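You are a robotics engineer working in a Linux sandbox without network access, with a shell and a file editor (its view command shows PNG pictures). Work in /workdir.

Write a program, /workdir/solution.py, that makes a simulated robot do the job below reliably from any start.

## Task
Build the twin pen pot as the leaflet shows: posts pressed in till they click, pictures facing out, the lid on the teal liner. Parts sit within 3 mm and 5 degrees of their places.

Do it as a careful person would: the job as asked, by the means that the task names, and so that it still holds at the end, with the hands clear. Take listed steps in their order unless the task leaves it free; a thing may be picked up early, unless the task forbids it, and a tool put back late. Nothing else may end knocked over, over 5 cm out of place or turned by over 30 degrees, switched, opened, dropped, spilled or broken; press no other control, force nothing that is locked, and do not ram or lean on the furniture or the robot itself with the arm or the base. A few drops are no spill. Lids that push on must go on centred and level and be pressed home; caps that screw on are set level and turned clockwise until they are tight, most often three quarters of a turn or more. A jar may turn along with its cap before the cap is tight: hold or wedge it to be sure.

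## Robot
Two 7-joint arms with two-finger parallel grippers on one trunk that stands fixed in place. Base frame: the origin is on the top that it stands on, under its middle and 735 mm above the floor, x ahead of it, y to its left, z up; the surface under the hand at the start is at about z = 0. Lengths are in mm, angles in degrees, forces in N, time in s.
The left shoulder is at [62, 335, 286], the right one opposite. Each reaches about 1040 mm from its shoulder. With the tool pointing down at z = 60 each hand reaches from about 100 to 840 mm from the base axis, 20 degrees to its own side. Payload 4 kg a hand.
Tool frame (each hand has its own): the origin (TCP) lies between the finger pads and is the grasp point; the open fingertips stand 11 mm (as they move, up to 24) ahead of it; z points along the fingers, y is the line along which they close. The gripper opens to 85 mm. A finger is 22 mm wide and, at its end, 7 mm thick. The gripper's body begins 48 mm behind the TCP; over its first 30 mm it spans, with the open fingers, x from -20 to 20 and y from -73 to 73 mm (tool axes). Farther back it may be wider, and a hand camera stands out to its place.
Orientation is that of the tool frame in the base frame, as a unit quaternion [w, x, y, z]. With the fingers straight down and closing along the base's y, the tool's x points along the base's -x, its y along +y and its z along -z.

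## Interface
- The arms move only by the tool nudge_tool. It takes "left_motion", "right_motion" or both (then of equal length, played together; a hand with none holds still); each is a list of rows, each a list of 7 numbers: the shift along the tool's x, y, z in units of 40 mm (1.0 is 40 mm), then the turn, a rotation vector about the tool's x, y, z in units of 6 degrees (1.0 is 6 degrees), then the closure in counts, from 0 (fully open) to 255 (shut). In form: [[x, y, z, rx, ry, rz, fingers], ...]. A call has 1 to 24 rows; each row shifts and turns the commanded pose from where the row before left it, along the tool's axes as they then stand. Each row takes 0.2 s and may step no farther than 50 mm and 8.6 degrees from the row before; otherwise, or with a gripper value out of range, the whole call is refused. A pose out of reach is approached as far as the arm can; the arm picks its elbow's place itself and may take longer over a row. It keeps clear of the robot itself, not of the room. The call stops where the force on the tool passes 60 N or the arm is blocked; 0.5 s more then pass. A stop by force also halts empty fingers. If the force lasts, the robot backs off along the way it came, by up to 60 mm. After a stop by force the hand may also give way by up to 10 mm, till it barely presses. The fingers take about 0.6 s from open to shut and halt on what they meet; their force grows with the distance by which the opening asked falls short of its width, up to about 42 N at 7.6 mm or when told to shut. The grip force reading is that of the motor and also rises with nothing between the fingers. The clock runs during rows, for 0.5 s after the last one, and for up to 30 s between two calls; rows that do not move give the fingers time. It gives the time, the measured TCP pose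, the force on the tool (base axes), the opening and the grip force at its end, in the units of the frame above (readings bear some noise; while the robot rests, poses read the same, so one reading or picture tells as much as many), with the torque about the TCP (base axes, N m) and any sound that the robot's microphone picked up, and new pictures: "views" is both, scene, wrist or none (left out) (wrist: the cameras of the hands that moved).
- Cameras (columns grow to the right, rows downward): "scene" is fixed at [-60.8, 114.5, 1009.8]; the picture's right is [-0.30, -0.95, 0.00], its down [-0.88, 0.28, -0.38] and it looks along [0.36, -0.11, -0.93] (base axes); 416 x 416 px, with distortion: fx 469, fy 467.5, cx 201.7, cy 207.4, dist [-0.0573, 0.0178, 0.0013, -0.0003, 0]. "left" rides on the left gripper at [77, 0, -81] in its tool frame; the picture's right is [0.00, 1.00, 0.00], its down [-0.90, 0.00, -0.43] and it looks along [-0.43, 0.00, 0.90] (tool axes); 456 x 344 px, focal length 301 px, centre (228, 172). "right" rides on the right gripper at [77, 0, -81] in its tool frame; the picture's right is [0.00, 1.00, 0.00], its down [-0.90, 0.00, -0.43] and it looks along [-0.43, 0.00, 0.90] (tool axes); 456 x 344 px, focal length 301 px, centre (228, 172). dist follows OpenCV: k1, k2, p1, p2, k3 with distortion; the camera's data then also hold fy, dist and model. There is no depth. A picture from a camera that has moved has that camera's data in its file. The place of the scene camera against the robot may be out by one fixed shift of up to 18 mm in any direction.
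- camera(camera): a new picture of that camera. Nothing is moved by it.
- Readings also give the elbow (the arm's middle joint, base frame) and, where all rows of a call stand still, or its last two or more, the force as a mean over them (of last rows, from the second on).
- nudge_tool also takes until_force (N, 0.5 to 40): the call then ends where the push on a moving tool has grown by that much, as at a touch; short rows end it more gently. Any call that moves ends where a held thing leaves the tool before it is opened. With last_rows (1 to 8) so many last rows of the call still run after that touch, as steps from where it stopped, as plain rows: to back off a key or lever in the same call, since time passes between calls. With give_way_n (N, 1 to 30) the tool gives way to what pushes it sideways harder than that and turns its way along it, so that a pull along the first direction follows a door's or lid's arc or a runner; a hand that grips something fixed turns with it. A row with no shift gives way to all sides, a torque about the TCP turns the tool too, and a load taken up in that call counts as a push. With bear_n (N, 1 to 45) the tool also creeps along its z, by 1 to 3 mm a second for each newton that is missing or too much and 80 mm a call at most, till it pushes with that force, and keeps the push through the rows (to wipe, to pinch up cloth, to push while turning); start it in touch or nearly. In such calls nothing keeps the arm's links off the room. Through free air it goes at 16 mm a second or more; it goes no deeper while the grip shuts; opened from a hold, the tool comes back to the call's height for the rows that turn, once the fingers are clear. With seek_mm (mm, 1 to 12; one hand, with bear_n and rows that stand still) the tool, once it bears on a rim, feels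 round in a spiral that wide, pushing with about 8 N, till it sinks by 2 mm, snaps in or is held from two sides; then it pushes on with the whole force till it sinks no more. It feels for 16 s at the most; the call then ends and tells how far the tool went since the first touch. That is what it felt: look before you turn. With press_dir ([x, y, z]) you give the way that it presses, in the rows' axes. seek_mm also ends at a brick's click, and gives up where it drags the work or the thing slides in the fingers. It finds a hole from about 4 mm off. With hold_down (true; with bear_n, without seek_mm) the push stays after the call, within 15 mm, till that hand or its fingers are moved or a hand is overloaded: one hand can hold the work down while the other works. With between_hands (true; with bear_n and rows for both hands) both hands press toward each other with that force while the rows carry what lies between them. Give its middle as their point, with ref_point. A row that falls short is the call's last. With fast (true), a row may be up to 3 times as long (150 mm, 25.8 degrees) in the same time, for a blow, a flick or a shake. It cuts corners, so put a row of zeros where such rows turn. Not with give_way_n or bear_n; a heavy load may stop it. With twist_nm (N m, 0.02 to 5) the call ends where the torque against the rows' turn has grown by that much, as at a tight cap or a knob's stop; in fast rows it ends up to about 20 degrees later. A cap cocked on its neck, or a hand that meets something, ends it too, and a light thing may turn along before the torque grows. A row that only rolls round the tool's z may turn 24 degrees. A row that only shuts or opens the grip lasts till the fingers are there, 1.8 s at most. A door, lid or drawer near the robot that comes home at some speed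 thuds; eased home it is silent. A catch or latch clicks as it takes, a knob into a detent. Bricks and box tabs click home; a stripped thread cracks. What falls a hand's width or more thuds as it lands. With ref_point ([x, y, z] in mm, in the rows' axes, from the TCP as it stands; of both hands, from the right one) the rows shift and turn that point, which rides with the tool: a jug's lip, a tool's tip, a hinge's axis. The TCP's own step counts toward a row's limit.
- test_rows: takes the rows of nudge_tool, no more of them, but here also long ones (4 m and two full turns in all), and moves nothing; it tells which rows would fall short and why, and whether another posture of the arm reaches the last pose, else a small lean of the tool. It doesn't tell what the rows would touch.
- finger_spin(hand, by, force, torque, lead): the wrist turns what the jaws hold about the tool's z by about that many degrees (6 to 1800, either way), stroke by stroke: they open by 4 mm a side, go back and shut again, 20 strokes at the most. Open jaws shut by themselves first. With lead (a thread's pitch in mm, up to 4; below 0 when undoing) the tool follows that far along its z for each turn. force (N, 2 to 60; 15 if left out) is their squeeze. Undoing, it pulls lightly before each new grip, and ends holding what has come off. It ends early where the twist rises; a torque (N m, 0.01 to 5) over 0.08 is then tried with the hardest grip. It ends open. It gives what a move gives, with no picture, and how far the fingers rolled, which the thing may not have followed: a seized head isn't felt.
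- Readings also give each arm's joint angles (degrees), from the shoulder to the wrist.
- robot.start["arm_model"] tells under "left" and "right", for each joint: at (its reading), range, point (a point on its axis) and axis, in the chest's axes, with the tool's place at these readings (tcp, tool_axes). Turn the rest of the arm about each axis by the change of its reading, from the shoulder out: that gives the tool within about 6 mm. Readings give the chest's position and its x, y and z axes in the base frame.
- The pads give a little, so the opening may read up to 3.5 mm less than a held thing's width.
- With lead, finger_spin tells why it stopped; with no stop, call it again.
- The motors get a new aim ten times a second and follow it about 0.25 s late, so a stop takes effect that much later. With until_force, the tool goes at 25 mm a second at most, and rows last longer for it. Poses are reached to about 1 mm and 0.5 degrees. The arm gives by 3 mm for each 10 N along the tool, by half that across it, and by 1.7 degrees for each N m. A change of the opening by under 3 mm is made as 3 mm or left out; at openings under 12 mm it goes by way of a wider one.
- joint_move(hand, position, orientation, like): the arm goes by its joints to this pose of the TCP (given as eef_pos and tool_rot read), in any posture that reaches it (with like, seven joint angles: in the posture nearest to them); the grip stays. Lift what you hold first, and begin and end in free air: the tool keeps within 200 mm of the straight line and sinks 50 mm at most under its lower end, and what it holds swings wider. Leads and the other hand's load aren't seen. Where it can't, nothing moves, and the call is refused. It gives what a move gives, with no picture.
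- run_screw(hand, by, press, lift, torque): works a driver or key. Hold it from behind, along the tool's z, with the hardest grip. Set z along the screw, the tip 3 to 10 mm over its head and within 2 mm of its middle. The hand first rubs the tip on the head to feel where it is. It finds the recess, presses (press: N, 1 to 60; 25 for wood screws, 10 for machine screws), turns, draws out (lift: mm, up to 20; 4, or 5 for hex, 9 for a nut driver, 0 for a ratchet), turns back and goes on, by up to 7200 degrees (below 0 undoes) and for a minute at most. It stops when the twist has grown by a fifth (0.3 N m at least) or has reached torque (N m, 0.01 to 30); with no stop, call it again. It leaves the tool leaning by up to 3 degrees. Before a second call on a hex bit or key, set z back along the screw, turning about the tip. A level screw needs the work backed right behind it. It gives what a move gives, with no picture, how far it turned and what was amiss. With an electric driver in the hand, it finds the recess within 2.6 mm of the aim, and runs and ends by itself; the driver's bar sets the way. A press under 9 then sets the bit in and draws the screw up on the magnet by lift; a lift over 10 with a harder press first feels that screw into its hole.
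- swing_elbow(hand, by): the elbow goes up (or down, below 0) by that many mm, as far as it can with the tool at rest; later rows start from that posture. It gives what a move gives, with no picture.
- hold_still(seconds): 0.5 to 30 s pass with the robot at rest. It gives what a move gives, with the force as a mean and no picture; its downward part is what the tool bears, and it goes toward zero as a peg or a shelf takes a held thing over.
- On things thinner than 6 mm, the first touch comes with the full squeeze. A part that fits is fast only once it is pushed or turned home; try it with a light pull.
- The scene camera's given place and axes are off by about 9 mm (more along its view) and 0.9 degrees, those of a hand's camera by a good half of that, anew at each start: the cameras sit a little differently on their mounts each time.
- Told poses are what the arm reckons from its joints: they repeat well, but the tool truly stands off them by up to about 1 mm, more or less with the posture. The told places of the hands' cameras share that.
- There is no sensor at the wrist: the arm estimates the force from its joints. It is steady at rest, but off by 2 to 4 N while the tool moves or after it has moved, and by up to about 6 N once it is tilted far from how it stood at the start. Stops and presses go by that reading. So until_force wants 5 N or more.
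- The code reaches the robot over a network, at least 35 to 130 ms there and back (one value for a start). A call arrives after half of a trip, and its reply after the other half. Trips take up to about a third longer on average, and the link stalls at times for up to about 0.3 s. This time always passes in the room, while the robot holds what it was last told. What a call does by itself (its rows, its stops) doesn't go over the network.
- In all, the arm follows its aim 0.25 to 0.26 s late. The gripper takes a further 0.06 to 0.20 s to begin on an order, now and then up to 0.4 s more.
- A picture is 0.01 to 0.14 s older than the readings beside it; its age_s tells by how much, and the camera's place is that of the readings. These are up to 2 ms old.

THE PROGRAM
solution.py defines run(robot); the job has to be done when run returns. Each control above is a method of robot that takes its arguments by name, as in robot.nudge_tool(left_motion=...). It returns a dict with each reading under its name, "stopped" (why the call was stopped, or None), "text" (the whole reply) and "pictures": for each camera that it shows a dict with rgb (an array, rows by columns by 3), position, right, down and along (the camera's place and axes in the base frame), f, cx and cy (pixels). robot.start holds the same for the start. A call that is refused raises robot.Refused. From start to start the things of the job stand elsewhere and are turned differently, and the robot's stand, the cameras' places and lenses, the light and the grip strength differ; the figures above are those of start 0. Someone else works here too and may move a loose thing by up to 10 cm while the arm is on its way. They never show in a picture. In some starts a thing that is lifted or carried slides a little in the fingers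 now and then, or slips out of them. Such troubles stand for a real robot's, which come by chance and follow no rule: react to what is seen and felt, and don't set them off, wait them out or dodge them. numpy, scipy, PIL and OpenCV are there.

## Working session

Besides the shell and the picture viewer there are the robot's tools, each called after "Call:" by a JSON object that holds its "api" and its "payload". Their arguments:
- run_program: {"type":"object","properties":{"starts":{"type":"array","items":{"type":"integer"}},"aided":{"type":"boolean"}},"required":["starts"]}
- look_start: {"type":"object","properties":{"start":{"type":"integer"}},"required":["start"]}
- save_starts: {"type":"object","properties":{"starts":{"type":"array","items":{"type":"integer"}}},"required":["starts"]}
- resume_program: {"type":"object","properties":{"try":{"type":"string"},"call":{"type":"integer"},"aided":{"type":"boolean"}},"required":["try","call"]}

Start 0 reads:
time: 0.0
left_eef_pos: [490.0, 485.8, 316.8]
left_tool_rot: [0.0, 0.0, 1.0, 0.0]
left_contact_force: [0.0, 0.0, 0.0]
left_wrist_torque: [0.0, 0.0, 0.0]
left_gripper_width: 85.2
left_grasp_force: 0.0
left_joint angles: [18.6, 29.0, 64.0, 80.8, -25.9, 85.9, -135.8]
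left_elbow: [261.2, 272.0, 651.1]
right_eef_pos: [375.1, -34.8, 312.6]
right_tool_rot: [0.0, 0.0, 1.0, 0.0]
right_contact_force: [0.0, 0.0, 0.0]
right_wrist_torque: [0.0, 0.0, 0.0]
right_gripper_width: 85.2
right_grasp_force: 0.2
right_joint angles: [39.0, 17.4, -5.6, 84.7, 1.8, 77.9, 135.3]
right_elbow: [161.2, -255.0, 687.9]
chest position: [0.0, -0.1, 285.8]
chest axes: [[1.0, -0.0004, 0.0], [0.0004, 1.0, 0.0], [0.0, 0.0, 1.0]]
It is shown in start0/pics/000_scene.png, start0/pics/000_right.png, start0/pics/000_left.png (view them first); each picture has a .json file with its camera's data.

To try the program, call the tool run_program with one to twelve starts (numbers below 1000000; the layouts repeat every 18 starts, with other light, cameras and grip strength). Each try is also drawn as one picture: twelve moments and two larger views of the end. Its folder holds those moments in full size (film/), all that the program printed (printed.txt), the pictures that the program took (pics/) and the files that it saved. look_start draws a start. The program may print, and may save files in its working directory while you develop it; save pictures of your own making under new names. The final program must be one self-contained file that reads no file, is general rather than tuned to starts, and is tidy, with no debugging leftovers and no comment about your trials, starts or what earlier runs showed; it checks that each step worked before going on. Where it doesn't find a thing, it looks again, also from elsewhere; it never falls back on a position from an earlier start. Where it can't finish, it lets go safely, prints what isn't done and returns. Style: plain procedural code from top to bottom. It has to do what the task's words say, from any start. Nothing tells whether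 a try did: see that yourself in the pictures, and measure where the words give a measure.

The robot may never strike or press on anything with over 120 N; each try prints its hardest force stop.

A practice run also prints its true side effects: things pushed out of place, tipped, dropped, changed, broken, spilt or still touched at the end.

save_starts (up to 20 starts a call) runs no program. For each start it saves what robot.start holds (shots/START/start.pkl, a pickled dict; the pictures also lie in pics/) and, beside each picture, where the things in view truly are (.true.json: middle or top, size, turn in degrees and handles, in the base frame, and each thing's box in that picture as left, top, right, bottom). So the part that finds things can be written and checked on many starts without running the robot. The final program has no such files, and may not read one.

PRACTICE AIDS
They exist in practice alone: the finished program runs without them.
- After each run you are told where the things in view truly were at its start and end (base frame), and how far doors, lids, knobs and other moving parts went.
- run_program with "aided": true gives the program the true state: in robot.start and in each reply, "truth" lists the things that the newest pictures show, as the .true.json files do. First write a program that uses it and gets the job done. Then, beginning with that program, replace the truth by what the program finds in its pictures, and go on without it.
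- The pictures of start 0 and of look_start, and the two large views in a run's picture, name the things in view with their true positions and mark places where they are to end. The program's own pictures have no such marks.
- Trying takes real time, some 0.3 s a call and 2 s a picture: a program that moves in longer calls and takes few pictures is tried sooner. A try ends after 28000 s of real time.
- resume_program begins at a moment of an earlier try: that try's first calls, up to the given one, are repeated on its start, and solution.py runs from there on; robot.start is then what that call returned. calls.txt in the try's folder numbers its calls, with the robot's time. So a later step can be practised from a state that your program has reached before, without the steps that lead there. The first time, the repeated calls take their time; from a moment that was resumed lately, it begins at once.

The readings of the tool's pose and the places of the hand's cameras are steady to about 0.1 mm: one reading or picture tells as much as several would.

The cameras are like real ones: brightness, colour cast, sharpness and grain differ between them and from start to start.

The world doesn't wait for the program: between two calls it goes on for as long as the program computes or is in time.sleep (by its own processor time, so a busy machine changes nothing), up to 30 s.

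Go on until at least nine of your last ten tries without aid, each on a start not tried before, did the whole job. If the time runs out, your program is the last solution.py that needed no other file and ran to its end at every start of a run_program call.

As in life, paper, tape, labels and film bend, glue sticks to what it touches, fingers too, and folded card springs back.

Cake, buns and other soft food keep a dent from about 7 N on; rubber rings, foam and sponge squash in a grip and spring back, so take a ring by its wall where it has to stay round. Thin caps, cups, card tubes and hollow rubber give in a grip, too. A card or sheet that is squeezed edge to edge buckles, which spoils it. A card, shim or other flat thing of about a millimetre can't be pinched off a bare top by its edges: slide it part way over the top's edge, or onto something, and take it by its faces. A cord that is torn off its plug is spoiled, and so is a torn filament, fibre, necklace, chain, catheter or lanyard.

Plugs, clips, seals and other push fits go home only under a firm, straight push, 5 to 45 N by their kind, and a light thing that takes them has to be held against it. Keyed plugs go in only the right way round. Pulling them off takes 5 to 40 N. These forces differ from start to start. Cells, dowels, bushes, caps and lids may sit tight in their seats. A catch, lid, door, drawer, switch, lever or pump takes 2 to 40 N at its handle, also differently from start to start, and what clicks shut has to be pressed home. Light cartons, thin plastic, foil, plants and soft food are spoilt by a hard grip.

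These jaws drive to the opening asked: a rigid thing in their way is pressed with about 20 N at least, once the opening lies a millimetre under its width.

```bash
cd /workdir; ls -laR . | head -50; cat start0/pics/*.json; nproc; python3 -c "import cv2, scipy, numpy; print(cv2.__version__, scipy.__version__, numpy.__version__)"
```

```text
.:
total 16
drwxr-xr-x  4 agent agent 4096 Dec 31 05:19 .
drwxr-xr-x 22 root  root  4096 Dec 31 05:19 ..
drwxr-xr-x  2 agent agent 4096 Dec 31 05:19 pics
drwxr-xr-x  3 agent agent 4096 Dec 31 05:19 start0

./pics:
total 8
drwxr-xr-x 2 agent agent 4096 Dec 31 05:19 .
drwxr-xr-x 4 agent agent 4096 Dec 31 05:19 ..

./start0:
total 12
drwxr-xr-x 3 agent agent 4096 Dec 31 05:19 .
drwxr-xr-x 4 agent agent 4096 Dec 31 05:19 ..
drwxr-xr-x 2 agent agent 4096 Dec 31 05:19 pics

./start0/pics:
total 700
drwxr-xr-x 2 agent agent   4096 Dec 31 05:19 .
drwxr-xr-x 3 agent agent   4096 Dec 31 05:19 ..
-rw-r--r-- 1 agent agent    190 Jan  1  1970 000_left.json
-rw-r--r-- 1 agent agent 170983 Jan  1  1970 000_left.png
-rw-r--r-- 1 agent agent    190 Jan  1  1970 000_right.json
-rw-r--r-- 1 agent agent 247828 Jan  1  1970 000_right.png
-rw-r--r-- 1 agent agent    275 Jan  1  1970 000_scene.json
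-rw-r--r-- 1 agent agent 270818 Jan  1  1970 000_scene.png
{"position": [412.9, 486.6, 398.0], "right": [-0.0, 1.0, 0.0004], "down": [0.9027, -0.0001, 0.4302], "along": [0.4302, 0.0004, -0.9027], "f": 301.3, "cx": 228.0, "cy": 172.0, "age_s": 0.051}{"position": [298.0, -34.5, 394.1], "right": [-0.0005, 1.0, -0.0002], "down": [0.9025, 0.0005, 0.4305], "along": [0.4306, 0.0, -0.9025], "f": 301.3, "cx": 228.0, "cy": 172.0, "age_s": 0.045}{"position": [-60.8, 114.5, 1009.8], "right": [-0.2986, -0.9544, 0.0], "down": [-0.8834, 0.2764, -0.3784], "along": [0.3612, -0.113, -0.9256], "f": 469.0, "cx": 201.7, "cy": 207.4, "fy": 467.5, "dist": [-0.0573, 0.0178, 0.0013, -0.0003, 0], "model": "radial", "age_s": 0.044}2
4.12.0 1.16.1 2.3.5
```

View /workdir/start0/pics/000_scene.png

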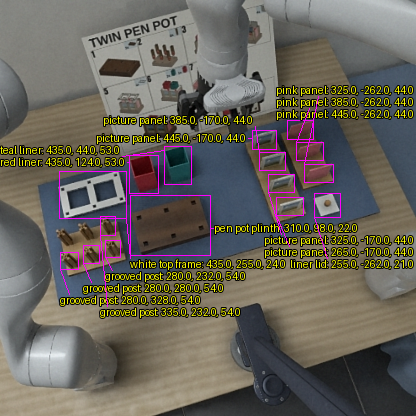

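View /workdir/start0/pics/000_right.png

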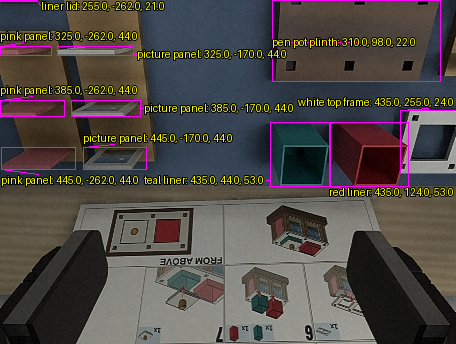

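View /workdir/start0/pics/000_left.png

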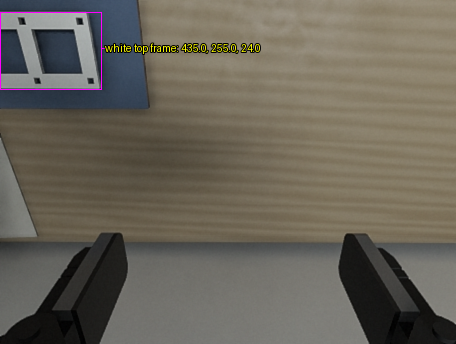

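Call:
{"api": "save_starts", "payload": {"starts": [0,1,2,3,4,5,6,7,8,9,10,11,12,13,14,15,16,17]}}

```text
shots/0: start.pkl, pics/000_scene.true.json, pics/000_right.true.json, pics/000_left.true.json
shots/1: start.pkl, pics/000_scene.true.json, pics/000_right.true.json, pics/000_left.true.json
shots/2: start.pkl, pics/000_scene.true.json, pics/000_right.true.json, pics/000_left.true.json
shots/3: start.pkl, pics/000_scene.true.json, pics/000_right.true.json, pics/000_left.true.json
shots/4: start.pkl, pics/000_scene.true.json, pics/000_right.true.json, pics/000_left.true.json
shots/5: start.pkl, pics/000_scene.true.json, pics/000_right.true.json, pics/000_left.true.json
shots/6: start.pkl, pics/000_scene.true.json, pics/000_right.true.json, pics/000_left.true.json
shots/7: start.pkl, pics/000_scene.true.json, pics/000_right.true.json, pics/000_left.true.json
shots/8: start.pkl, pics/000_scene.true.json, pics/000_right.true.json, pics/000_left.true.json
shots/9: start.pkl, pics/000_scene.true.json, pics/000_right.true.json, pics/000_left.true.json
shots/10: start.pkl, pics/000_scene.true.json, pics/000_right.true.json, pics/000_left.true.json
shots/11: start.pkl, pics/000_scene.true.json, pics/000_right.true.json, pics/000_left.true.json
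shots/12: start.pkl, pics/000_scene.true.json, pics/000_right.true.json, pics/000_left.true.json
shots/13: start.pkl, pics/000_scene.true.json, pics/000_right.true.json, pics/000_left.true.json
shots/14: start.pkl, pics/000_scene.true.json, pics/000_right.true.json, pics/000_left.true.json
shots/15: start.pkl, pics/000_scene.true.json, pics/000_right.true.json, pics/000_left.true.json
shots/16: start.pkl, pics/000_scene.true.json, pics/000_right.true.json, pics/000_left.true.json
shots/17: start.pkl, pics/000_scene.true.json, pics/000_right.true.json, pics/000_left.true.json
```

```bash
cd /workdir; ls shots/0/pics; cat shots/0/pics/000_scene.true.json; echo; python3 -c "
import pickle
d=pickle.load(open('shots/0/start.pkl','rb'))
for k,v in d.items():
    if k!='pictures': print(k,':',v)
for k,v in d['pictures'].items(): print(k,{a:(b if a!='rgb' else b.shape) for a,b in v.items()})
"
python3 -c "
from PIL import Image
for g in range(2):
    W=Image.new('RGB',(416*3,416*3))
    for i in range(9):
        W.paste(Image.open(f'shots/{g*9+i}/pics/000_scene.png'),(416*(i%3),416*(i//3)))
    W.save(f'pics/all{g}.png')
"
```

```text
000_left.json
000_left.png
000_left.true.json
000_right.json
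000_right.png
000_right.true.json
000_scene.json
000_scene.png
000_scene.true.json
{"time_s": 0.0, "things": [{"name": "pen pot plinth", "centre": [310.0, 98.0, 22.0], "size": [160.0, 96.0, 26.0], "yaw": -90.0, "tilt": 0, "foot_top_z": [9.0, 35.0], "box": [130, 195, 210, 255]}, {"name": "picture panel", "centre": [445.0, -170.0, 44.0], "size": [55.0, 4.0, 69.0], "yaw": -90.0, "tilt": 0, "foot_top_z": [9.0, 78.0], "box": [252, 130, 276, 149]}, {"name": "picture panel", "centre": [385.0, -170.0, 44.0], "size": [55.0, 4.0, 69.0], "yaw": -90.0, "tilt": 0, "foot_top_z": [9.0, 78.0], "box": [259, 152, 285, 170]}, {"name": "picture panel", "centre": [325.0, -170.0, 44.0], "size": [55.0, 4.0, 69.0], "yaw": -90.0, "tilt": 0, "foot_top_z": [9.0, 78.0], "box": [268, 174, 294, 192]}, {"name": "picture panel", "centre": [265.0, -170.0, 44.0], "size": [55.0, 4.0, 69.0], "yaw": -90.0, "tilt": 0, "foot_top_z": [9.0, 78.0], "box": [276, 197, 303, 215]}, {"name": "pink panel", "centre": [445.0, -262.0, 44.0], "size": [55.0, 4.0, 69.0], "yaw": -90.0, "tilt": 0, "foot_top_z": [9.0, 78.0], "box": [287, 120, 313, 139]}, {"name": "pink panel", "centre": [385.0, -262.0, 44.0], "size": [55.0, 4.0, 69.0], "yaw": -90.0, "tilt": 0, "foot_top_z": [9.0, 78.0], "box": [296, 142, 323, 160]}, {"name": "pink panel", "centre": [325.0, -262.0, 44.0], "size": [55.0, 4.0, 69.0], "yaw": -90.0, "tilt": 0, "foot_top_z": [9.0, 78.0], "box": [304, 164, 333, 182]}, {"name": "white top frame", "centre": [435.0, 255.0, 24.0], "size": [146.0, 82.0, 6.0], "yaw": -90.0, "tilt": 0, "foot_top_z": [21.0, 27.0], "box": [59, 171, 126, 218]}, {"name": "red liner", "centre": [435.0, 124.0, 53.0], "size": [46.0, 46.0, 88.0], "yaw": -90.0, "tilt": 0, "foot_top_z": [9.0, 97.0], "box": [129, 155, 158, 193]}, {"name": "teal liner",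 "centre": [435.0, 44.0, 53.0], "size": [46.0, 46.0, 88.0], "yaw": -90.0, "tilt": 0, "foot_top_z": [9.0, 97.0], "box": [164, 146, 191, 184]}, {"name": "liner lid", "centre": [255.0, -262.0, 21.0], "size": [46.0, 46.0, 24.0], "yaw": -90.0, "tilt": 0, "foot_top_z": [9.0, 34.0], "box": [314, 193, 340, 217]}, {"name": "grooved post", "centre": [280.0, 232.0, 54.0], "size": [16.0, 16.0, 88.0], "yaw": -90.0, "tilt": 0, "foot_top_z": [10.0, 98.0], "box": [105, 240, 120, 257]}, {"name": "grooved post", "centre": [280.0, 280.0, 54.0], "size": [16.0, 16.0, 88.0], "yaw": -90.0, "tilt": 0, "foot_top_z": [10.0, 98.0], "box": [83, 245, 99, 263]}, {"name": "grooved post", "centre": [280.0, 328.0, 54.0], "size": [16.0, 16.0, 88.0], "yaw": -90.0, "tilt": 0, "foot_top_z": [10.0, 98.0], "box": [60, 252, 78, 269]}, {"name": "grooved post", "centre": [335.0, 232.0, 54.0], "size": [16.0, 16.0, 88.0], "yaw": -90.0, "tilt": 0, "foot_top_z": [10.0, 98.0], "box": [100, 216, 115, 235]}]}
stopped : None
text : time: 0.0
left_eef_pos: [490.0, 485.8, 316.8]
left_tool_rot: [0.0, 0.0, 1.0, 0.0]
left_contact_force: [0.0, 0.0, 0.0]
left_wrist_torque: [0.0, 0.0, 0.0]
left_gripper_width: 85.2
left_grasp_force: 0.0
left_joint angles: [18.6, 29.0, 64.0, 80.8, -25.9, 85.9, -135.8]
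left_elbow: [261.2, 272.0, 651.1]
right_eef_pos: [375.1, -34.8, 312.6]
right_tool_rot: [0.0, 0.0, 1.0, 0.0]
right_contact_force: [0.0, 0.0, 0.0]
right_wrist_torque: [0.0, 0.0, 0.0]
right_gripper_width: 85.2
right_grasp_force: 0.2
right_joint angles: [39.0, 17.4, -5.6, 84.7, 1.8, 77.9, 135.3]
right_elbow: [161.2, -255.0, 687.9]
chest position: [0.0, -0.1, 285.8]
chest axes: [[1.0, -0.0004, 0.0], [0.0004, 1.0, 0.0], [0.0, 0.0, 1.0]]
time : 0.0
left_eef_pos : [490.0, 485.8, 316.8]
left_tool_rot : [0.0, 0.0, 1.0, 0.0]
left_contact_force : [0.0, 0.0, 0.0]
left_wrist_torque : [0.0, 0.0, 0.0]
left_gripper_width : 85.2
left_grasp_force : 0.0
left_joint angles : [18.6, 29.0, 64.0, 80.8, -25.9, 85.9, -135.8]
left_elbow : [261.2, 272.0, 651.1]
right_eef_pos : [375.1, -34.8, 312.6]
right_tool_rot : [0.0, 0.0, 1.0, 0.0]
right_contact_force : [0.0, 0.0, 0.0]
right_wrist_torque : [0.0, 0.0, 0.0]
right_gripper_width : 85.2
right_grasp_force : 0.2
right_joint angles : [39.0, 17.4, -5.6, 84.7, 1.8, 77.9, 135.3]
right_elbow : [161.2, -255.0, 687.9]
chest position : [0.0, -0.1, 285.8]
chest axes : [[1.0, -0.0004, 0.0], [0.0004, 1.0, 0.0], [0.0, 0.0, 1.0]]
arm_model : {'left': {'at': [18.62, 28.99, 64.02, 80.84, -25.9, 85.93, -135.75], 'range': [[-175.0, 175.0], [-126.0, 126.0], [-175.0, 175.0], [2.0, 145.0], [-175.0, 175.0], [-117.0, 117.0], [-175.0, 175.0]], 'point': [[60.0, 330.0, -128.3], [61.7, 335.1, 0.0], [160.4, 308.6, 184.1], [260.9, 271.8, 365.3], [413.7, 412.5, 347.9], [489.6, 486.1, 340.4], [489.8, 486.1, 173.0]], 'axis': [[0.0, 0.0, -1.0], [0.3192, 0.9477, 0.0], [0.4593, -0.1547, 0.8747], [-0.6054, 0.6661, 0.4357], [0.7149, 0.6957, -0.0703], [-0.6974, 0.7166, -0.0001], [0.0005, 0.0003, -1.0]], 'slides': [False, False, False, False, False, False, False], 'tcp': [489.8, 486.1, 30.9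], 'tool_axes': [[-1.0, 0.0004, -0.0005], [0.0004, 1.0, 0.0003], [0.0005, 0.0003, -1.0]]}, 'right': {'at': [38.96, 17.41, -5.61, 84.72, 1.76, 77.94, 135.32], 'range': [[-175.0, 175.0], [-126.0, 126.0], [-175.0, 175.0], [2.0, 145.0], [-175.0, 175.0], [-117.0, 117.0], [-175.0, 175.0]], 'point': [[60.0, -330.0, -128.3], [63.4, -334.2, 0.0], [116.3, -299.6, 200.8], [160.8, -255.4, 401.7], [301.3, -107.5, 358.4], [374.9, -34.6, 336.3], [374.9, -34.5, 168.9]], 'axis': [[0.0, 0.0, 1.0], [-0.6288, 0.7776, 0.0], [-0.2326, -0.1881, -0.9542], [-0.6983, 0.7152, 0.0293], [-0.6954, -0.6876, 0.2086], [-0.7032, 0.711, -0.0008], [-0.0008, 0.0003, 1.0]], 'slides': [False, False, False, False, False, False, False], 'tcp': [375.0, -34.6, 26.8], 'tool_axes': [[-1.0, -0.0001, -0.0008], [-0.0001, 1.0, -0.0003], [0.0008, -0.0003, -1.0]]}}
scene {'position': array([ -60.8,  114.5, 1009.8]), 'right': array([-0.2986, -0.9544,  0.    ]), 'down': array([-0.8834,  0.2764, -0.3784]), 'along': array([ 0.3612, -0.113 , -0.9256]), 'f': 469.0, 'cx': 201.7, 'cy': 207.4, 'fy': 467.5, 'dist': array([-0.0573,  0.0178,  0.0013, -0.0003,  0.    ]), 'model': 'radial', 'age_s': 0.044, 'rgb': (416, 416, 3)}
right {'position': array([298. , -34.5, 394.1]), 'right': array([-5.e-04,  1.e+00, -2.e-04]), 'down': array([9.025e-01, 5.000e-04, 4.305e-01]), 'along': array([ 0.4306,  0.    , -0.9025]), 'f': 301.3, 'cx': 228.0, 'cy': 172.0, 'age_s': 0.045, 'rgb': (344, 456, 3)}
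left {'position': array([412.9, 486.6, 398. ]), 'right': array([-0.e+00,  1.e+00,  4.e-04]), 'down': array([ 9.027e-01, -1.000e-04,  4.302e-01]), 'along': array([ 4.302e-01,  4.000e-04, -9.027e-01]), 'f': 301.3, 'cx': 228.0, 'cy': 172.0, 'age_s': 0.051, 'rgb': (344, 456, 3)}
```

View /workdir/pics/all0.png

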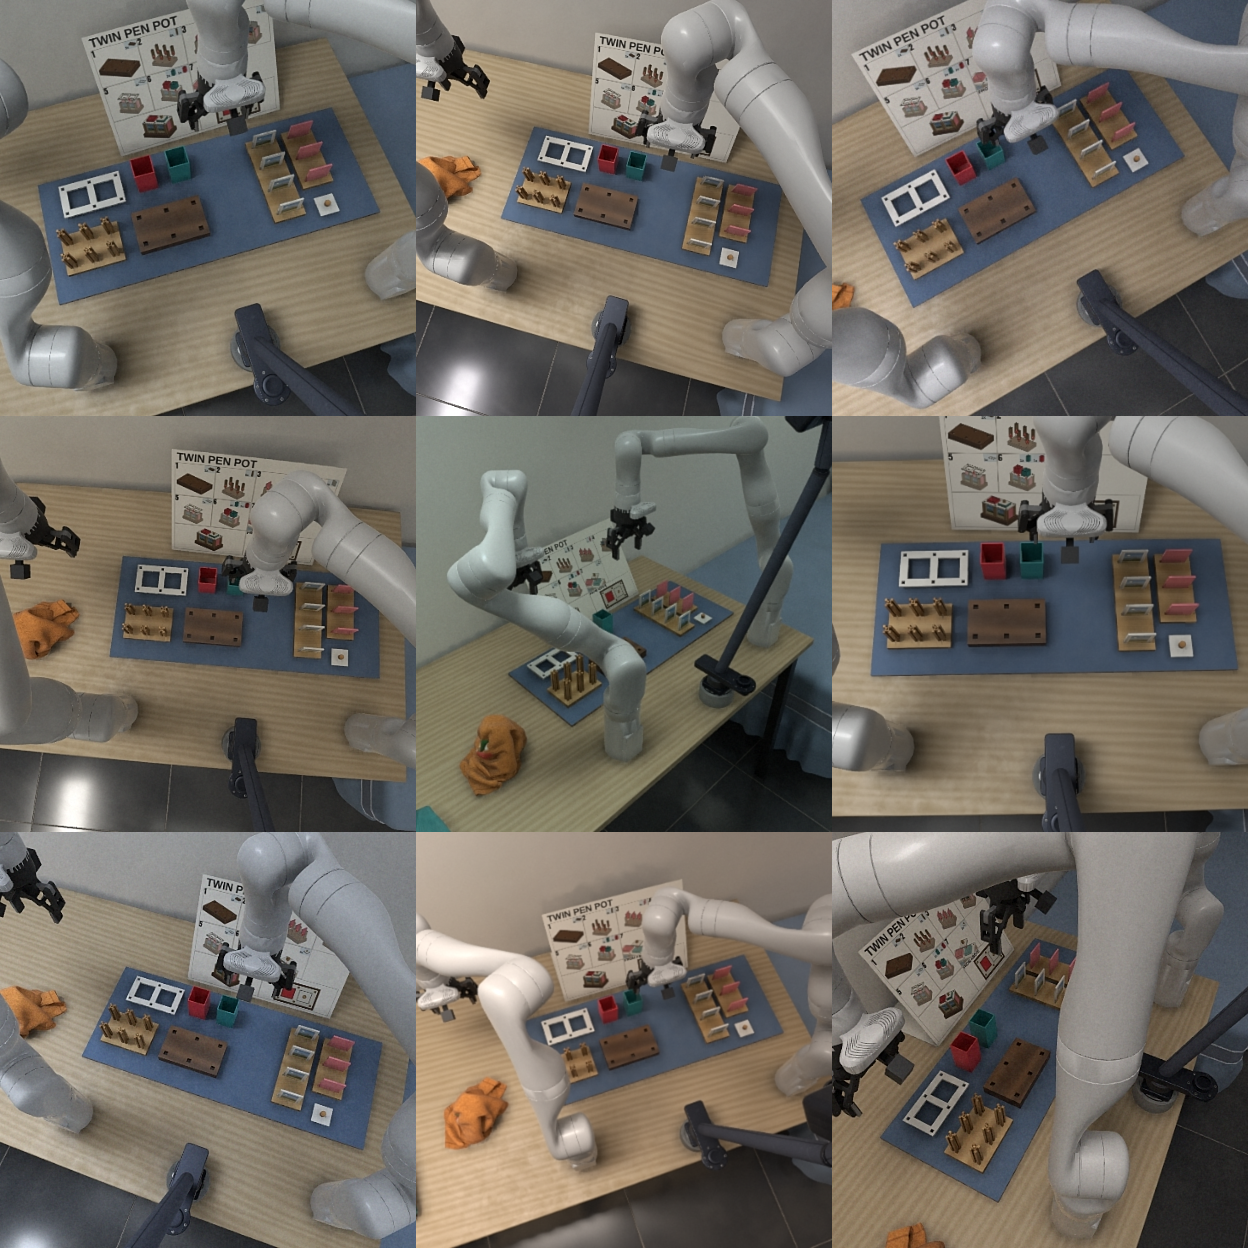

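View /workdir/pics/all1.png

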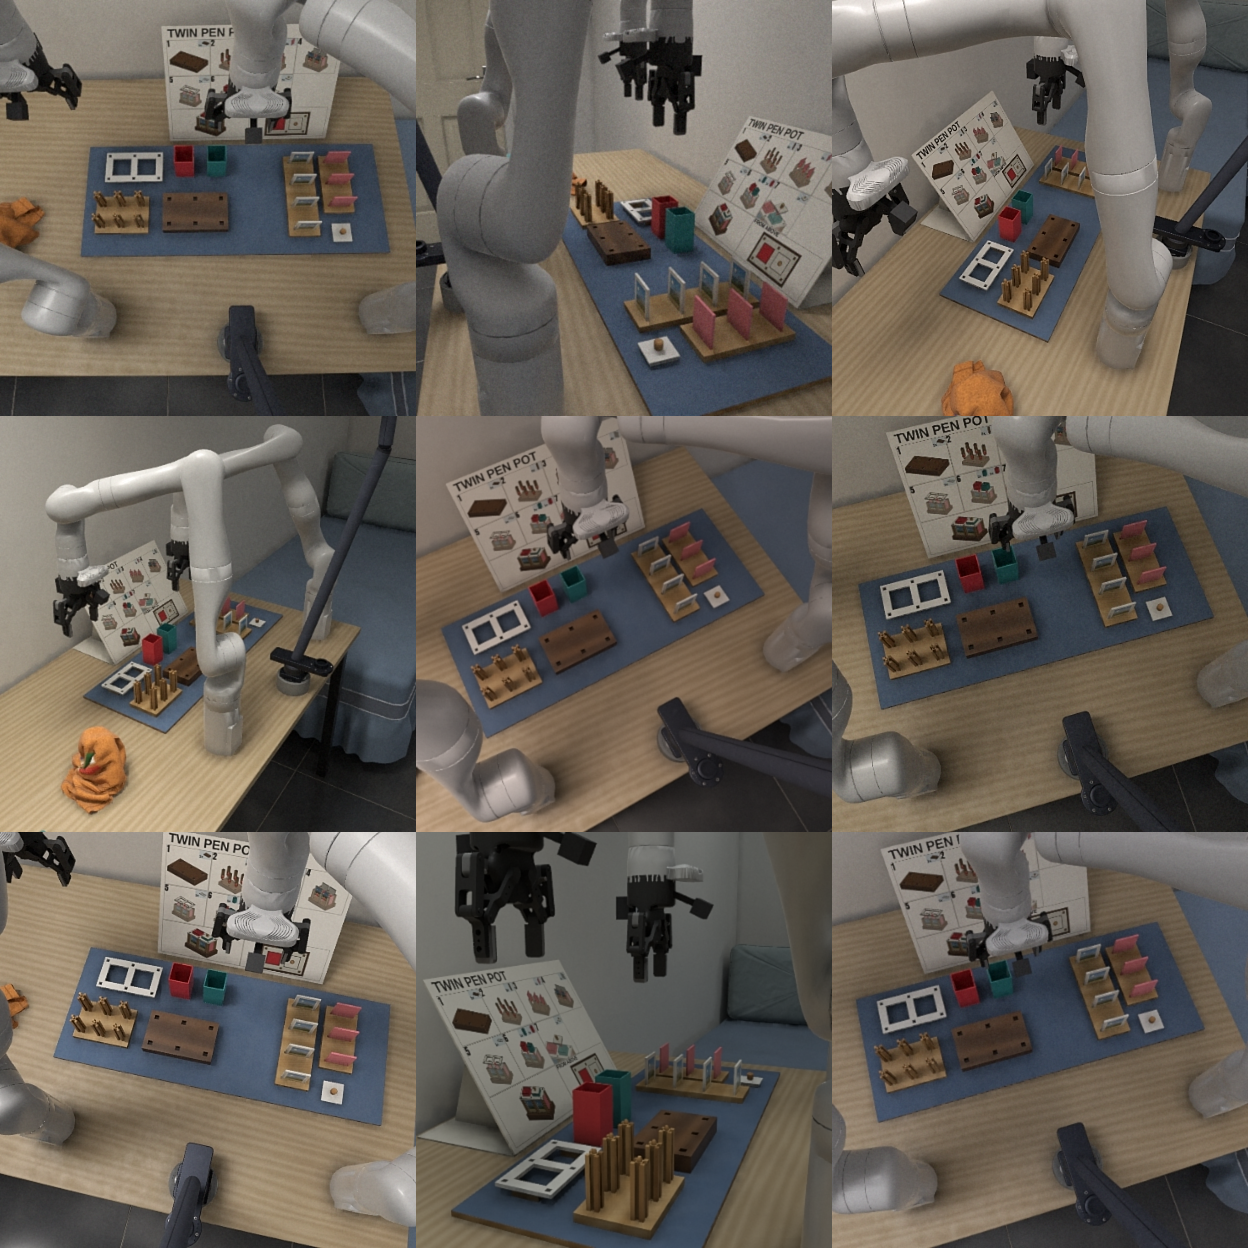

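```bash
cd /workdir; python3 -c "
import json,pickle
for s in range(18):
    seen={}
    for c in ['scene','right','left']:
        for t in json.load(open(f'shots/{s}/pics/000_{c}.true.json'))['things']:
            seen[(t['name'],tuple(t.get('centre',t.get('top'))))]=t
    d=pickle.load(open(f'shots/{s}/start.pkl','rb'))
    print('==',s,d['left_eef_pos'],d['right_eef_pos'],d['chest position'],d['pictures']['right']['f'],d['pictures']['left']['f'], d['right_tool_rot'])
    out={}
    for (n,c),t in sorted(seen.items()): out.setdefault(n,[]).append((int(c[0]),int(c[1]),int(c[2]),int(t['yaw'])))
    for n,v in out.items():
        if s<2: print('  ',n,v)
    if s>=2: print('   ',[ (n[:8],v[0]) for n,v in out.items()])
"

```

```text
== 0 [490.0, 485.8, 316.8] [375.1, -34.8, 312.6] [0.0, -0.1, 285.8] 301.3 301.3 [0.0, 0.0, 1.0, 0.0]
   grooved post [(280, 232, 54, -90), (280, 280, 54, -90), (280, 328, 54, -90), (335, 232, 54, -90)]
   liner lid [(255, -262, 21, -90)]
   pen pot plinth [(310, 98, 22, -90)]
   picture panel [(265, -170, 44, -90), (325, -170, 44, -90), (385, -170, 44, -90), (445, -170, 44, -90)]
   pink panel [(325, -262, 44, -90), (385, -262, 44, -90), (445, -262, 44, -90)]
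   red liner [(435, 124, 53, -90)]
   teal liner [(435, 44, 53, -90)]
   white top frame [(435, 255, 24, -90)]
== 1 [434.8, 467.6, 275.1] [375.0, -30.8, 342.3] [0.1, -0.1, 285.8] 301.3 301.3 [0.0, 0.0, 1.0, 0.0]
   grooved post [(280, 232, 54, -90), (280, 280, 54, -90), (280, 328, 54, -90), (335, 232, 54, -90)]
   liner lid [(255, -262, 21, -90)]
   pen pot plinth [(310, 98, 22, -90)]
   picture panel [(265, -170, 44, -90), (325, -170, 44, -90), (385, -170, 44, -90), (445, -170, 44, -90)]
   pink panel [(325, -262, 44, -90), (385, -262, 44, -90), (445, -262, 44, -90)]
   red liner [(435, 124, 53, -90)]
   teal liner [(435, 44, 53, -90)]
   white top frame [(435, 255, 24, -90)]
== 2 [456.0, 532.3, 311.6] [376.1, -4.9, 270.7] [0.1, -0.1, 285.7] 301.3 301.3 [0.0, 0.001, 1.0, 0.0]
    [('grooved ', (280, 232, 54, -90)), ('liner li', (255, -262, 21, -90)), ('pen pot ', (310, 98, 22, -90)), ('picture ', (265, -170, 44, -90)), ('pink pan', (325, -262, 44, -90)), ('red line', (435, 124, 53, -90)), ('teal lin', (435, 44, 53, -90)), ('white to', (435, 255, 24, -90))]
== 3 [387.8, 449.5, 329.9] [376.0, 21.3, 279.9] [0.1, 0.0, 285.9] 301.3 301.3 [0.001, 0.001, 1.0, 0.0]
    [('grooved ', (280, 232, 54, -90)), ('liner li', (255, -262, 21, -90)), ('pen pot ', (310, 98, 22, -90)), ('picture ', (265, -170, 44, -90)), ('pink pan', (325, -262, 44, -90)), ('red line', (435, 124, 53, -90)), ('teal lin', (435, 44, 53, -90)), ('white to', (435, 255, 24, -90))]
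== 4 [394.5, 374.2, 332.8] [375.9, -5.8, 335.9] [0.2, 0.0, 285.9] 301.3 301.3 [0.0, 0.0, 1.0, 0.0]
    [('grooved ', (280, 232, 54, -90)), ('liner li', (255, -262, 21, -90)), ('pen pot ', (310, 98, 22, -90)), ('picture ', (265, -170, 44, -90)), ('pink pan', (325, -262, 44, -90)), ('red line', (435, 124, 53, -90)), ('teal lin', (435, 44, 53, -90)), ('white to', (435, 255, 24, -90))]
== 5 [480.1, 502.6, 334.9] [376.4, -7.9, 288.4] [-0.1, 0.0, 285.9] 301.3 301.3 [0.001, 0.0, 1.0, 0.001]
    [('grooved ', (280, 232, 54, -90)), ('liner li', (255, -262, 21, -90)), ('pen pot ', (310, 98, 22, -90)), ('picture ', (265, -170, 44, -90)), ('pink pan', (325, -262, 44, -90)), ('red line', (435, 124, 53, -90)), ('teal lin', (435, 44, 53, -90)), ('white to', (435, 255, 24, -90))]
== 6 [386.0, 461.3, 348.5] [375.9, -11.1, 318.6] [0.0, 0.2, 285.8] 301.3 301.3 [0.0, 0.001, 1.0, 0.0]
    [('grooved ', (280, 232, 54, -90)), ('liner li', (255, -262, 21, -90)), ('pen pot ', (310, 98, 22, -90)), ('picture ', (265, -170, 44, -90)), ('pink pan', (325, -262, 44, -90)), ('red line', (435, 124, 53, -90)), ('teal lin', (435, 44, 53, -90)), ('white to', (435, 255, 24, -90))]
== 7 [480.8, 519.0, 269.1] [376.4, 13.9, 255.7] [0.2, 0.0, 286.0] 301.3 301.3 [0.0, 0.001, 1.0, 0.0]
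    [('grooved ', (280, 232, 54, -90)), ('liner li', (255, -262, 21, -90)), ('pen pot ', (310, 98, 22, -90)), ('picture ', (265, -170, 44, -90)), ('pink pan', (325, -262, 44, -90)), ('red line', (435, 124, 53, -90)), ('teal lin', (435, 44, 53, -90)), ('white to', (435, 255, 24, -90))]
== 8 [390.7, 378.1, 323.1] [376.1, -3.5, 330.9] [-0.1, -0.0, 285.8] 301.3 301.3 [0.001, 0.0, 1.0, 0.001]
    [('grooved ', (280, 232, 54, -90)), ('pen pot ', (310, 98, 22, -90)), ('picture ', (325, -170, 44, -90)), ('pink pan', (325, -262, 44, -90)), ('red line', (435, 124, 53, -90)), ('teal lin', (435, 44, 53, -90)), ('white to', (435, 255, 24, -90))]
== 9 [408.3, 357.9, 359.9] [376.2, -0.5, 332.1] [0.0, -0.0, 285.7] 301.3 301.3 [0.0, 0.0, 1.0, 0.0]
    [('grooved ', (280, 232, 54, -90)), ('liner li', (255, -262, 21, -90)), ('pen pot ', (310, 98, 22, -90)), ('picture ', (265, -170, 44, -90)), ('pink pan', (325, -262, 44, -90)), ('red line', (435, 124, 53, -90)), ('teal lin', (435, 44, 53, -90)), ('white to', (435, 255, 24, -90))]
== 10 [466.4, 419.5, 302.8] [376.2, -11.7, 293.3] [0.1, -0.2, 285.7] 301.3 301.3 [0.001, 0.001, 1.0, 0.0]
    [('grooved ', (280, 232, 54, -90)), ('liner li', (255, -262, 21, -90)), ('pen pot ', (310, 98, 22, -90)), ('picture ', (265, -170, 44, -90)), ('pink pan', (325, -262, 44, -90)), ('red line', (435, 124, 53, -90)), ('teal lin', (435, 44, 53, -90)), ('white to', (435, 255, 24, -90))]
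== 11 [436.2, 522.2, 360.5] [376.4, -4.0, 354.5] [0.2, -0.0, 285.8] 301.3 301.3 [0.0, 0.001, 1.0, 0.001]
    [('grooved ', (280, 232, 54, -90)), ('liner li', (255, -262, 21, -90)), ('pen pot ', (310, 98, 22, -90)), ('picture ', (325, -170, 44, -90)), ('pink pan', (325, -262, 44, -90)), ('red line', (435, 124, 53, -90)), ('teal lin', (435, 44, 53, -90)), ('white to', (435, 255, 24, -90))]
== 12 [405.6, 440.3, 315.6] [375.4, 22.7, 268.5] [-0.1, -0.1, 285.9] 301.3 301.3 [0.0, 0.001, 1.0, 0.0]
    [('grooved ', (280, 232, 54, -90)), ('liner li', (255, -262, 21, -90)), ('pen pot ', (310, 98, 22, -90)), ('picture ', (265, -170, 44, -90)), ('pink pan', (325, -262, 44, -90)), ('red line', (435, 124, 53, -90)), ('teal lin', (435, 44, 53, -90)), ('white to', (435, 255, 24, -90))]
== 13 [461.6, 490.2, 328.9] [375.7, 17.6, 305.6] [0.1, -0.2, 285.8] 301.3 301.3 [0.0, 0.001, 1.0, 0.0]
    [('grooved ', (280, 232, 54, -90)), ('liner li', (255, -262, 21, -90)), ('pen pot ', (310, 98, 22, -90)), ('picture ', (265, -170, 44, -90)), ('pink pan', (325, -262, 44, -90)), ('red line', (435, 124, 53, -90)), ('teal lin', (435, 44, 53, -90)), ('white to', (435, 255, 24, -90))]
== 14 [463.3, 515.4, 272.6] [375.5, -1.4, 259.9] [0.0, 0.1, 286.0] 301.3 301.3 [-0.001, 0.0, 1.0, 0.0]
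    [('grooved ', (280, 232, 54, -90)), ('liner li', (255, -262, 21, -90)), ('pen pot ', (310, 98, 22, -90)), ('picture ', (265, -170, 44, -90)), ('pink pan', (325, -262, 44, -90)), ('red line', (435, 124, 53, -90)), ('teal lin', (435, 44, 53, -90)), ('white to', (435, 255, 24, -90))]
== 15 [455.4, 378.0, 336.4] [375.1, -28.3, 343.1] [0.1, -0.0, 285.8] 301.3 301.3 [0.0, 0.0, 1.0, 0.0]
    [('grooved ', (280, 232, 54, -90)), ('liner li', (255, -262, 21, -90)), ('pen pot ', (310, 98, 22, -90)), ('picture ', (265, -170, 44, -90)), ('pink pan', (325, -262, 44, -90)), ('red line', (435, 124, 53, -90)), ('teal lin', (435, 44, 53, -90)), ('white to', (435, 255, 24, -90))]
== 16 [418.1, 346.1, 320.6] [375.4, 25.9, 267.7] [0.2, 0.0, 285.8] 301.3 301.3 [0.0, 0.0, 1.0, 0.0]
    [('grooved ', (280, 232, 54, -90)), ('liner li', (255, -262, 21, -90)), ('pen pot ', (310, 98, 22, -90)), ('picture ', (265, -170, 44, -90)), ('pink pan', (325, -262, 44, -90)), ('red line', (435, 124, 53, -90)), ('teal lin', (435, 44, 53, -90)), ('white to', (435, 255, 24, -90))]
== 17 [447.7, 430.9, 317.5] [374.9, 25.5, 258.7] [-0.1, -0.2, 285.9] 301.3 301.3 [-0.001, 0.002, 1.0, 0.0]
    [('grooved ', (280, 232, 54, -90)), ('liner li', (255, -262, 21, -90)), ('pen pot ', (310, 98, 22, -90)), ('picture ', (265, -170, 44, -90)), ('pink pan', (325, -262, 44, -90)), ('red line', (435, 124, 53, -90)), ('teal lin', (435, 44, 53, -90)), ('white to', (435, 255, 24, -90))]
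```

Call:
{"api": "look_start", "payload": {"start": 16}}

```text
time: 0.0
left_eef_pos: [418.1, 346.1, 320.6]
left_tool_rot: [0.0, 0.002, 1.0, 0.001]
left_contact_force: [0.0, 0.0, 0.0]
left_wrist_torque: [0.0, 0.0, 0.0]
left_gripper_width: 85.2
left_grasp_force: 0.1
left_joint angles: [114.5, -33.2, 82.8, 97.9, 33.0, 87.3, 145.2]
left_elbow: [164.0, 530.2, 641.0]
right_eef_pos: [375.4, 25.9, 267.7]
right_tool_rot: [0.0, 0.0, 1.0, 0.0]
right_contact_force: [0.0, 0.0, 0.0]
right_wrist_torque: [0.0, 0.0, 0.0]
right_gripper_width: 85.2
right_grasp_force: 0.2
right_joint angles: [48.3, 24.5, -0.1, 82.4, 0.0, 73.1, 131.7]
right_elbow: [179.9, -202.9, 669.0]
chest position: [0.2, 0.0, 285.8]
chest axes: [[1.0, -0.0004, 0.0], [0.0004, 1.0, 0.0], [0.0, 0.0, 1.0]]
pictures: runs/002_start16/pics/000_scene.png, runs/002_start16/pics/000_right.png, runs/002_start16/pics/000_left.png
```

View /workdir/runs/002_start16/pics/000_scene.png

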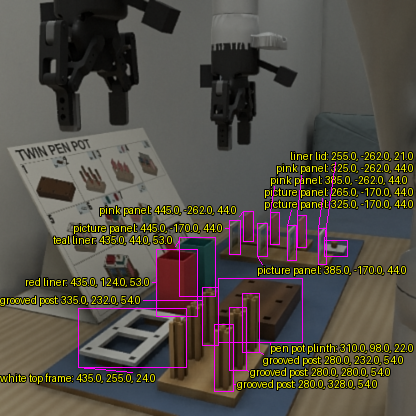

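Call:
{"api": "save_starts", "payload": {"starts": [18,19,37,100,555,1234,9876,54321,777777,999999]}}

```text
shots/18: start.pkl, pics/000_scene.true.json, pics/000_right.true.json, pics/000_left.true.json
shots/19: start.pkl, pics/000_scene.true.json, pics/000_right.true.json, pics/000_left.true.json
shots/37: start.pkl, pics/000_scene.true.json, pics/000_right.true.json, pics/000_left.true.json
shots/100: start.pkl, pics/000_scene.true.json, pics/000_right.true.json, pics/000_left.true.json
shots/555: start.pkl, pics/000_scene.true.json, pics/000_right.true.json, pics/000_left.true.json
shots/1234: start.pkl, pics/000_scene.true.json, pics/000_right.true.json, pics/000_left.true.json
shots/9876: start.pkl, pics/000_scene.true.json, pics/000_right.true.json, pics/000_left.true.json
shots/54321: start.pkl, pics/000_scene.true.json, pics/000_right.true.json, pics/000_left.true.json
shots/777777: start.pkl, pics/000_scene.true.json, pics/000_right.true.json, pics/000_left.true.json
shots/999999: start.pkl, pics/000_scene.true.json, pics/000_right.true.json, pics/000_left.true.json
```

```bash
cd /workdir; python3 -c "
import json,pickle
for s in [18, 19, 37, 100, 555, 1234, 9876, 54321, 777777, 999999]:
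    seen={}
    for c in ['scene','right','left']:
        for t in json.load(open(f'shots/{s}/pics/000_{c}.true.json'))['things']:
            seen[(t['name'],tuple(t.get('centre',t.get('top'))))]=t
    out={}
    for (n,c),t in sorted(seen.items()): out.setdefault(n,[]).append((c[0],c[1],c[2],t['yaw']))
    print(s,[ (n[:4],v[0]) for n,v in out.items()])
"
mkdir -p dev
cat > dev/base.py <<'EOF'
import pickle
import numpy as np
from scipy.spatial.transform import Rotation as Rot

S = {}
def rot_of(q): return Rot.from_quat([q[1], q[2], q[3], q[0]])
def pose(hand):
    r = S['last']; return np.array(r[hand+'_eef_pos'], float), rot_of(r[hand+'_tool_rot'])
DOWN = Rot.from_quat([0, 1, 0, 0])
def tool(yaw=0, pitch=0):
    return Rot.from_euler('z', yaw, degrees=True) * Rot.from_euler('y', pitch, degrees=True) * DOWN
def rows_to(p0, R0, p1, R1, grip, step=45, turn=8):
    rv = (R0.inv()*R1).as_rotvec(degrees=True)
    n = max(1, int(np.ceil(max(np.linalg.norm(p1-p0)/step, np.linalg.norm(rv)/turn))))
    rows = []; R = R0
    for i in range(n):
        d = R.inv().apply((p1-p0)/n)
        rows.append([*(d/40), *(rv/n/6), grip]); R = R*Rot.from_rotvec(rv/n, degrees=True)
    return [[float(x) for x in r] for r in rows]
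def go(robot, hand, p, R, grip=0, step=45, **kw):
    p0, R0 = pose(hand)
    rows = rows_to(p0, R0, np.array(p, float), R, grip, step)
    while rows:
        S['last'] = robot.nudge_tool(**{hand+'_motion': rows[:24]}, **kw); rows = rows[24:]
        if S['last']['stopped']: print('stopped', S['last']['stopped']); break
    return S['last']
def snap(robot, cam, name):
    r = robot.camera(camera=cam)
    pic = dict(r['pictures'][cam]); pic['reply'] = {k: v for k, v in S['last'].items() if k != 'pictures'}
    pic['truth'] = r.get('truth')
    pickle.dump(pic, open(name+'.pkl', 'wb'))
    return r
def cam_pose(target, dist, yaw, tilt):
    """tilt: of the line of sight from straight down, toward the tool's -x"""
    R = tool(yaw, 25.5-tilt)
    along = R.apply([-0.4305, 0, 0.9026])
    c = np.array(target, float) - dist*along
    return c - R.apply([77, 0, -81]), R
EOF
cat dev/base.py > solution.py; cat >> solution.py <<'EOF'
def run(robot):
    S['last'] = robot.start
    print(robot.start.get('truth'))
    def look(name, hand, t, d, yaw, tilt):
        p, R = cam_pose(t, d, yaw, tilt)
        r = go(robot, hand, p, R)
        print(name, p.round(), r[hand+'_eef_pos'], r[hand+'_joint angles'])
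        r = snap(robot, hand, name)
        return r
    r = look('leaf', 'right', [580, 0, 100], 380, 0, 45); print(r['text']); print(S['last']['text']); print(r.keys(), S['last'].keys())
    look('leaf1', 'right', [600, 100, 140], 220, 0, 45)
    look('leaf2', 'right', [600, 0, 140], 220, 0, 45)
    look('leaf3', 'right', [600, -100, 140], 220, 0, 45)
    look('leaf4', 'right', [560, -100, 70], 230, 0, 35)
    look('leaf5', 'right', [560, 50, 70], 230, 0, 35)
    look('over', 'right', [350, 0, 0], 560, 0, 10)
    look('plinth', 'right', [310, 98, 35], 240, 0, 5)
    look('liners', 'right', [435, 84, 97], 200, 0, 5)
    look('pan1', 'right', [400, -216, 78], 200, 0, 5)
    look('pan2', 'right', [290, -216, 78], 200, 0, 5)
    look('pan3', 'right', [290, -216, 50], 220, 0, 40)
    look('over2', 'right', [350, -200, 0], 450, 0, 10)
    look('frame', 'left', [435, 255, 27], 260, 0, 5)
    look('posts', 'left', [307, 280, 98], 180, 0, 0)
    look('posts2', 'left', [307, 280, 60], 220, 0, 40)
    snap(robot, 'scene', 'scene')
EOF
```

```text
18 [('groo', (280.0, 232.0, 54.0, -90.0)), ('line', (255.0, -262.0, 21.0, -90.0)), ('pen ', (310.0, 98.0, 22.0, -90.0)), ('pict', (265.0, -170.0, 44.0, -90.0)), ('pink', (325.0, -262.0, 44.0, -90.0)), ('red ', (435.0, 124.0, 53.0, -90.0)), ('teal', (435.0, 44.0, 53.0, -90.0)), ('whit', (435.0, 255.0, 24.0, -90.0))]
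19 [('groo', (280.0, 232.0, 54.0, -90.0)), ('pen ', (310.0, 98.0, 22.0, -90.0)), ('pict', (265.0, -170.0, 44.0, -90.0)), ('pink', (325.0, -262.0, 44.0, -90.0)), ('red ', (435.0, 124.0, 53.0, -90.0)), ('teal', (435.0, 44.0, 53.0, -90.0)), ('whit', (435.0, 255.0, 24.0, -90.0))]
37 [('groo', (280.0, 232.0, 54.0, -90.0)), ('line', (255.0, -262.0, 21.0, -90.0)), ('pen ', (310.0, 98.0, 22.0, -90.0)), ('pict', (265.0, -170.0, 44.0, -90.0)), ('pink', (325.0, -262.0, 44.0, -90.0)), ('red ', (435.0, 124.0, 53.0, -90.0)), ('teal', (435.0, 44.0, 53.0, -90.0)), ('whit', (435.0, 255.0, 24.0, -90.0))]
100 [('groo', (280.0, 232.0, 54.0, -90.0)), ('line', (255.0, -262.0, 21.0, -90.0)), ('pen ', (310.0, 98.0, 22.0, -90.0)), ('pict', (265.0, -170.0, 44.0, -90.0)), ('pink', (325.0, -262.0, 44.0, -90.0)), ('red ', (435.0, 124.0, 53.0, -90.0)), ('teal', (435.0, 44.0, 53.0, -90.0)), ('whit', (435.0, 255.0, 24.0, -90.0))]
555 [('groo', (280.0, 232.0, 54.0, -90.0)), ('line', (255.0, -262.0, 21.0, -90.0)), ('pen ', (310.0, 98.0, 22.0, -90.0)), ('pict', (325.0, -170.0, 44.0, -90.0)), ('pink', (325.0, -262.0, 44.0, -90.0)), ('red ', (435.0, 124.0, 53.0, -90.0)), ('teal', (435.0, 44.0, 53.0, -90.0)), ('whit', (435.0, 255.0, 24.0, -90.0))]
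1234 [('groo', (280.0, 232.0, 54.0, -90.0)), ('line', (255.0, -262.0, 21.0, -90.0)), ('pen ', (310.0, 98.0, 22.0, -90.0)), ('pict', (265.0, -170.0, 44.0, -90.0)), ('pink', (325.0, -262.0, 44.0, -90.0)), ('red ', (435.0, 124.0, 53.0, -90.0)), ('teal', (435.0, 44.0, 53.0, -90.0)), ('whit', (435.0, 255.0, 24.0, -90.0))]
9876 [('groo', (280.0, 232.0, 54.0, -90.0)), ('line', (255.0, -262.0, 21.0, -90.0)), ('pen ', (310.0, 98.0, 22.0, -90.0)), ('pict', (265.0, -170.0, 44.0, -90.0)), ('pink', (325.0, -262.0, 44.0, -90.0)), ('red ', (435.0, 124.0, 53.0, -90.0)), ('teal', (435.0, 44.0, 53.0, -90.0)), ('whit', (435.0, 255.0, 24.0, -90.0))]
54321 [('groo', (280.0, 232.0, 54.0, -90.0)), ('line', (255.0, -262.0, 21.0, -90.0)), ('pen ', (310.0, 98.0, 22.0, -90.0)), ('pict', (265.0, -170.0, 44.0, -90.0)), ('pink', (325.0, -262.0, 44.0, -90.0)), ('red ', (435.0, 124.0, 53.0, -90.0)), ('teal', (435.0, 44.0, 53.0, -90.0)), ('whit', (435.0, 255.0, 24.0, -90.0))]
777777 [('groo', (280.0, 232.0, 54.0, -90.0)), ('line', (255.0, -262.0, 21.0, -90.0)), ('pen ', (310.0, 98.0, 22.0, -90.0)), ('pict', (265.0, -170.0, 44.0, -90.0)), ('pink', (325.0, -262.0, 44.0, -90.0)), ('red ', (435.0, 124.0, 53.0, -90.0)), ('teal', (435.0, 44.0, 53.0, -90.0)), ('whit', (435.0, 255.0, 24.0, -90.0))]
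999999 [('groo', (280.0, 232.0, 54.0, -90.0)), ('line', (255.0, -262.0, 21.0, -90.0)), ('pen ', (310.0, 98.0, 22.0, -90.0)), ('pict', (265.0, -170.0, 44.0, -90.0)), ('pink', (325.0, -262.0, 44.0, -90.0)), ('red ', (435.0, 124.0, 53.0, -90.0)), ('teal', (435.0, 44.0, 53.0, -90.0)), ('whit', (435.0, 255.0, 24.0, -90.0))]
```

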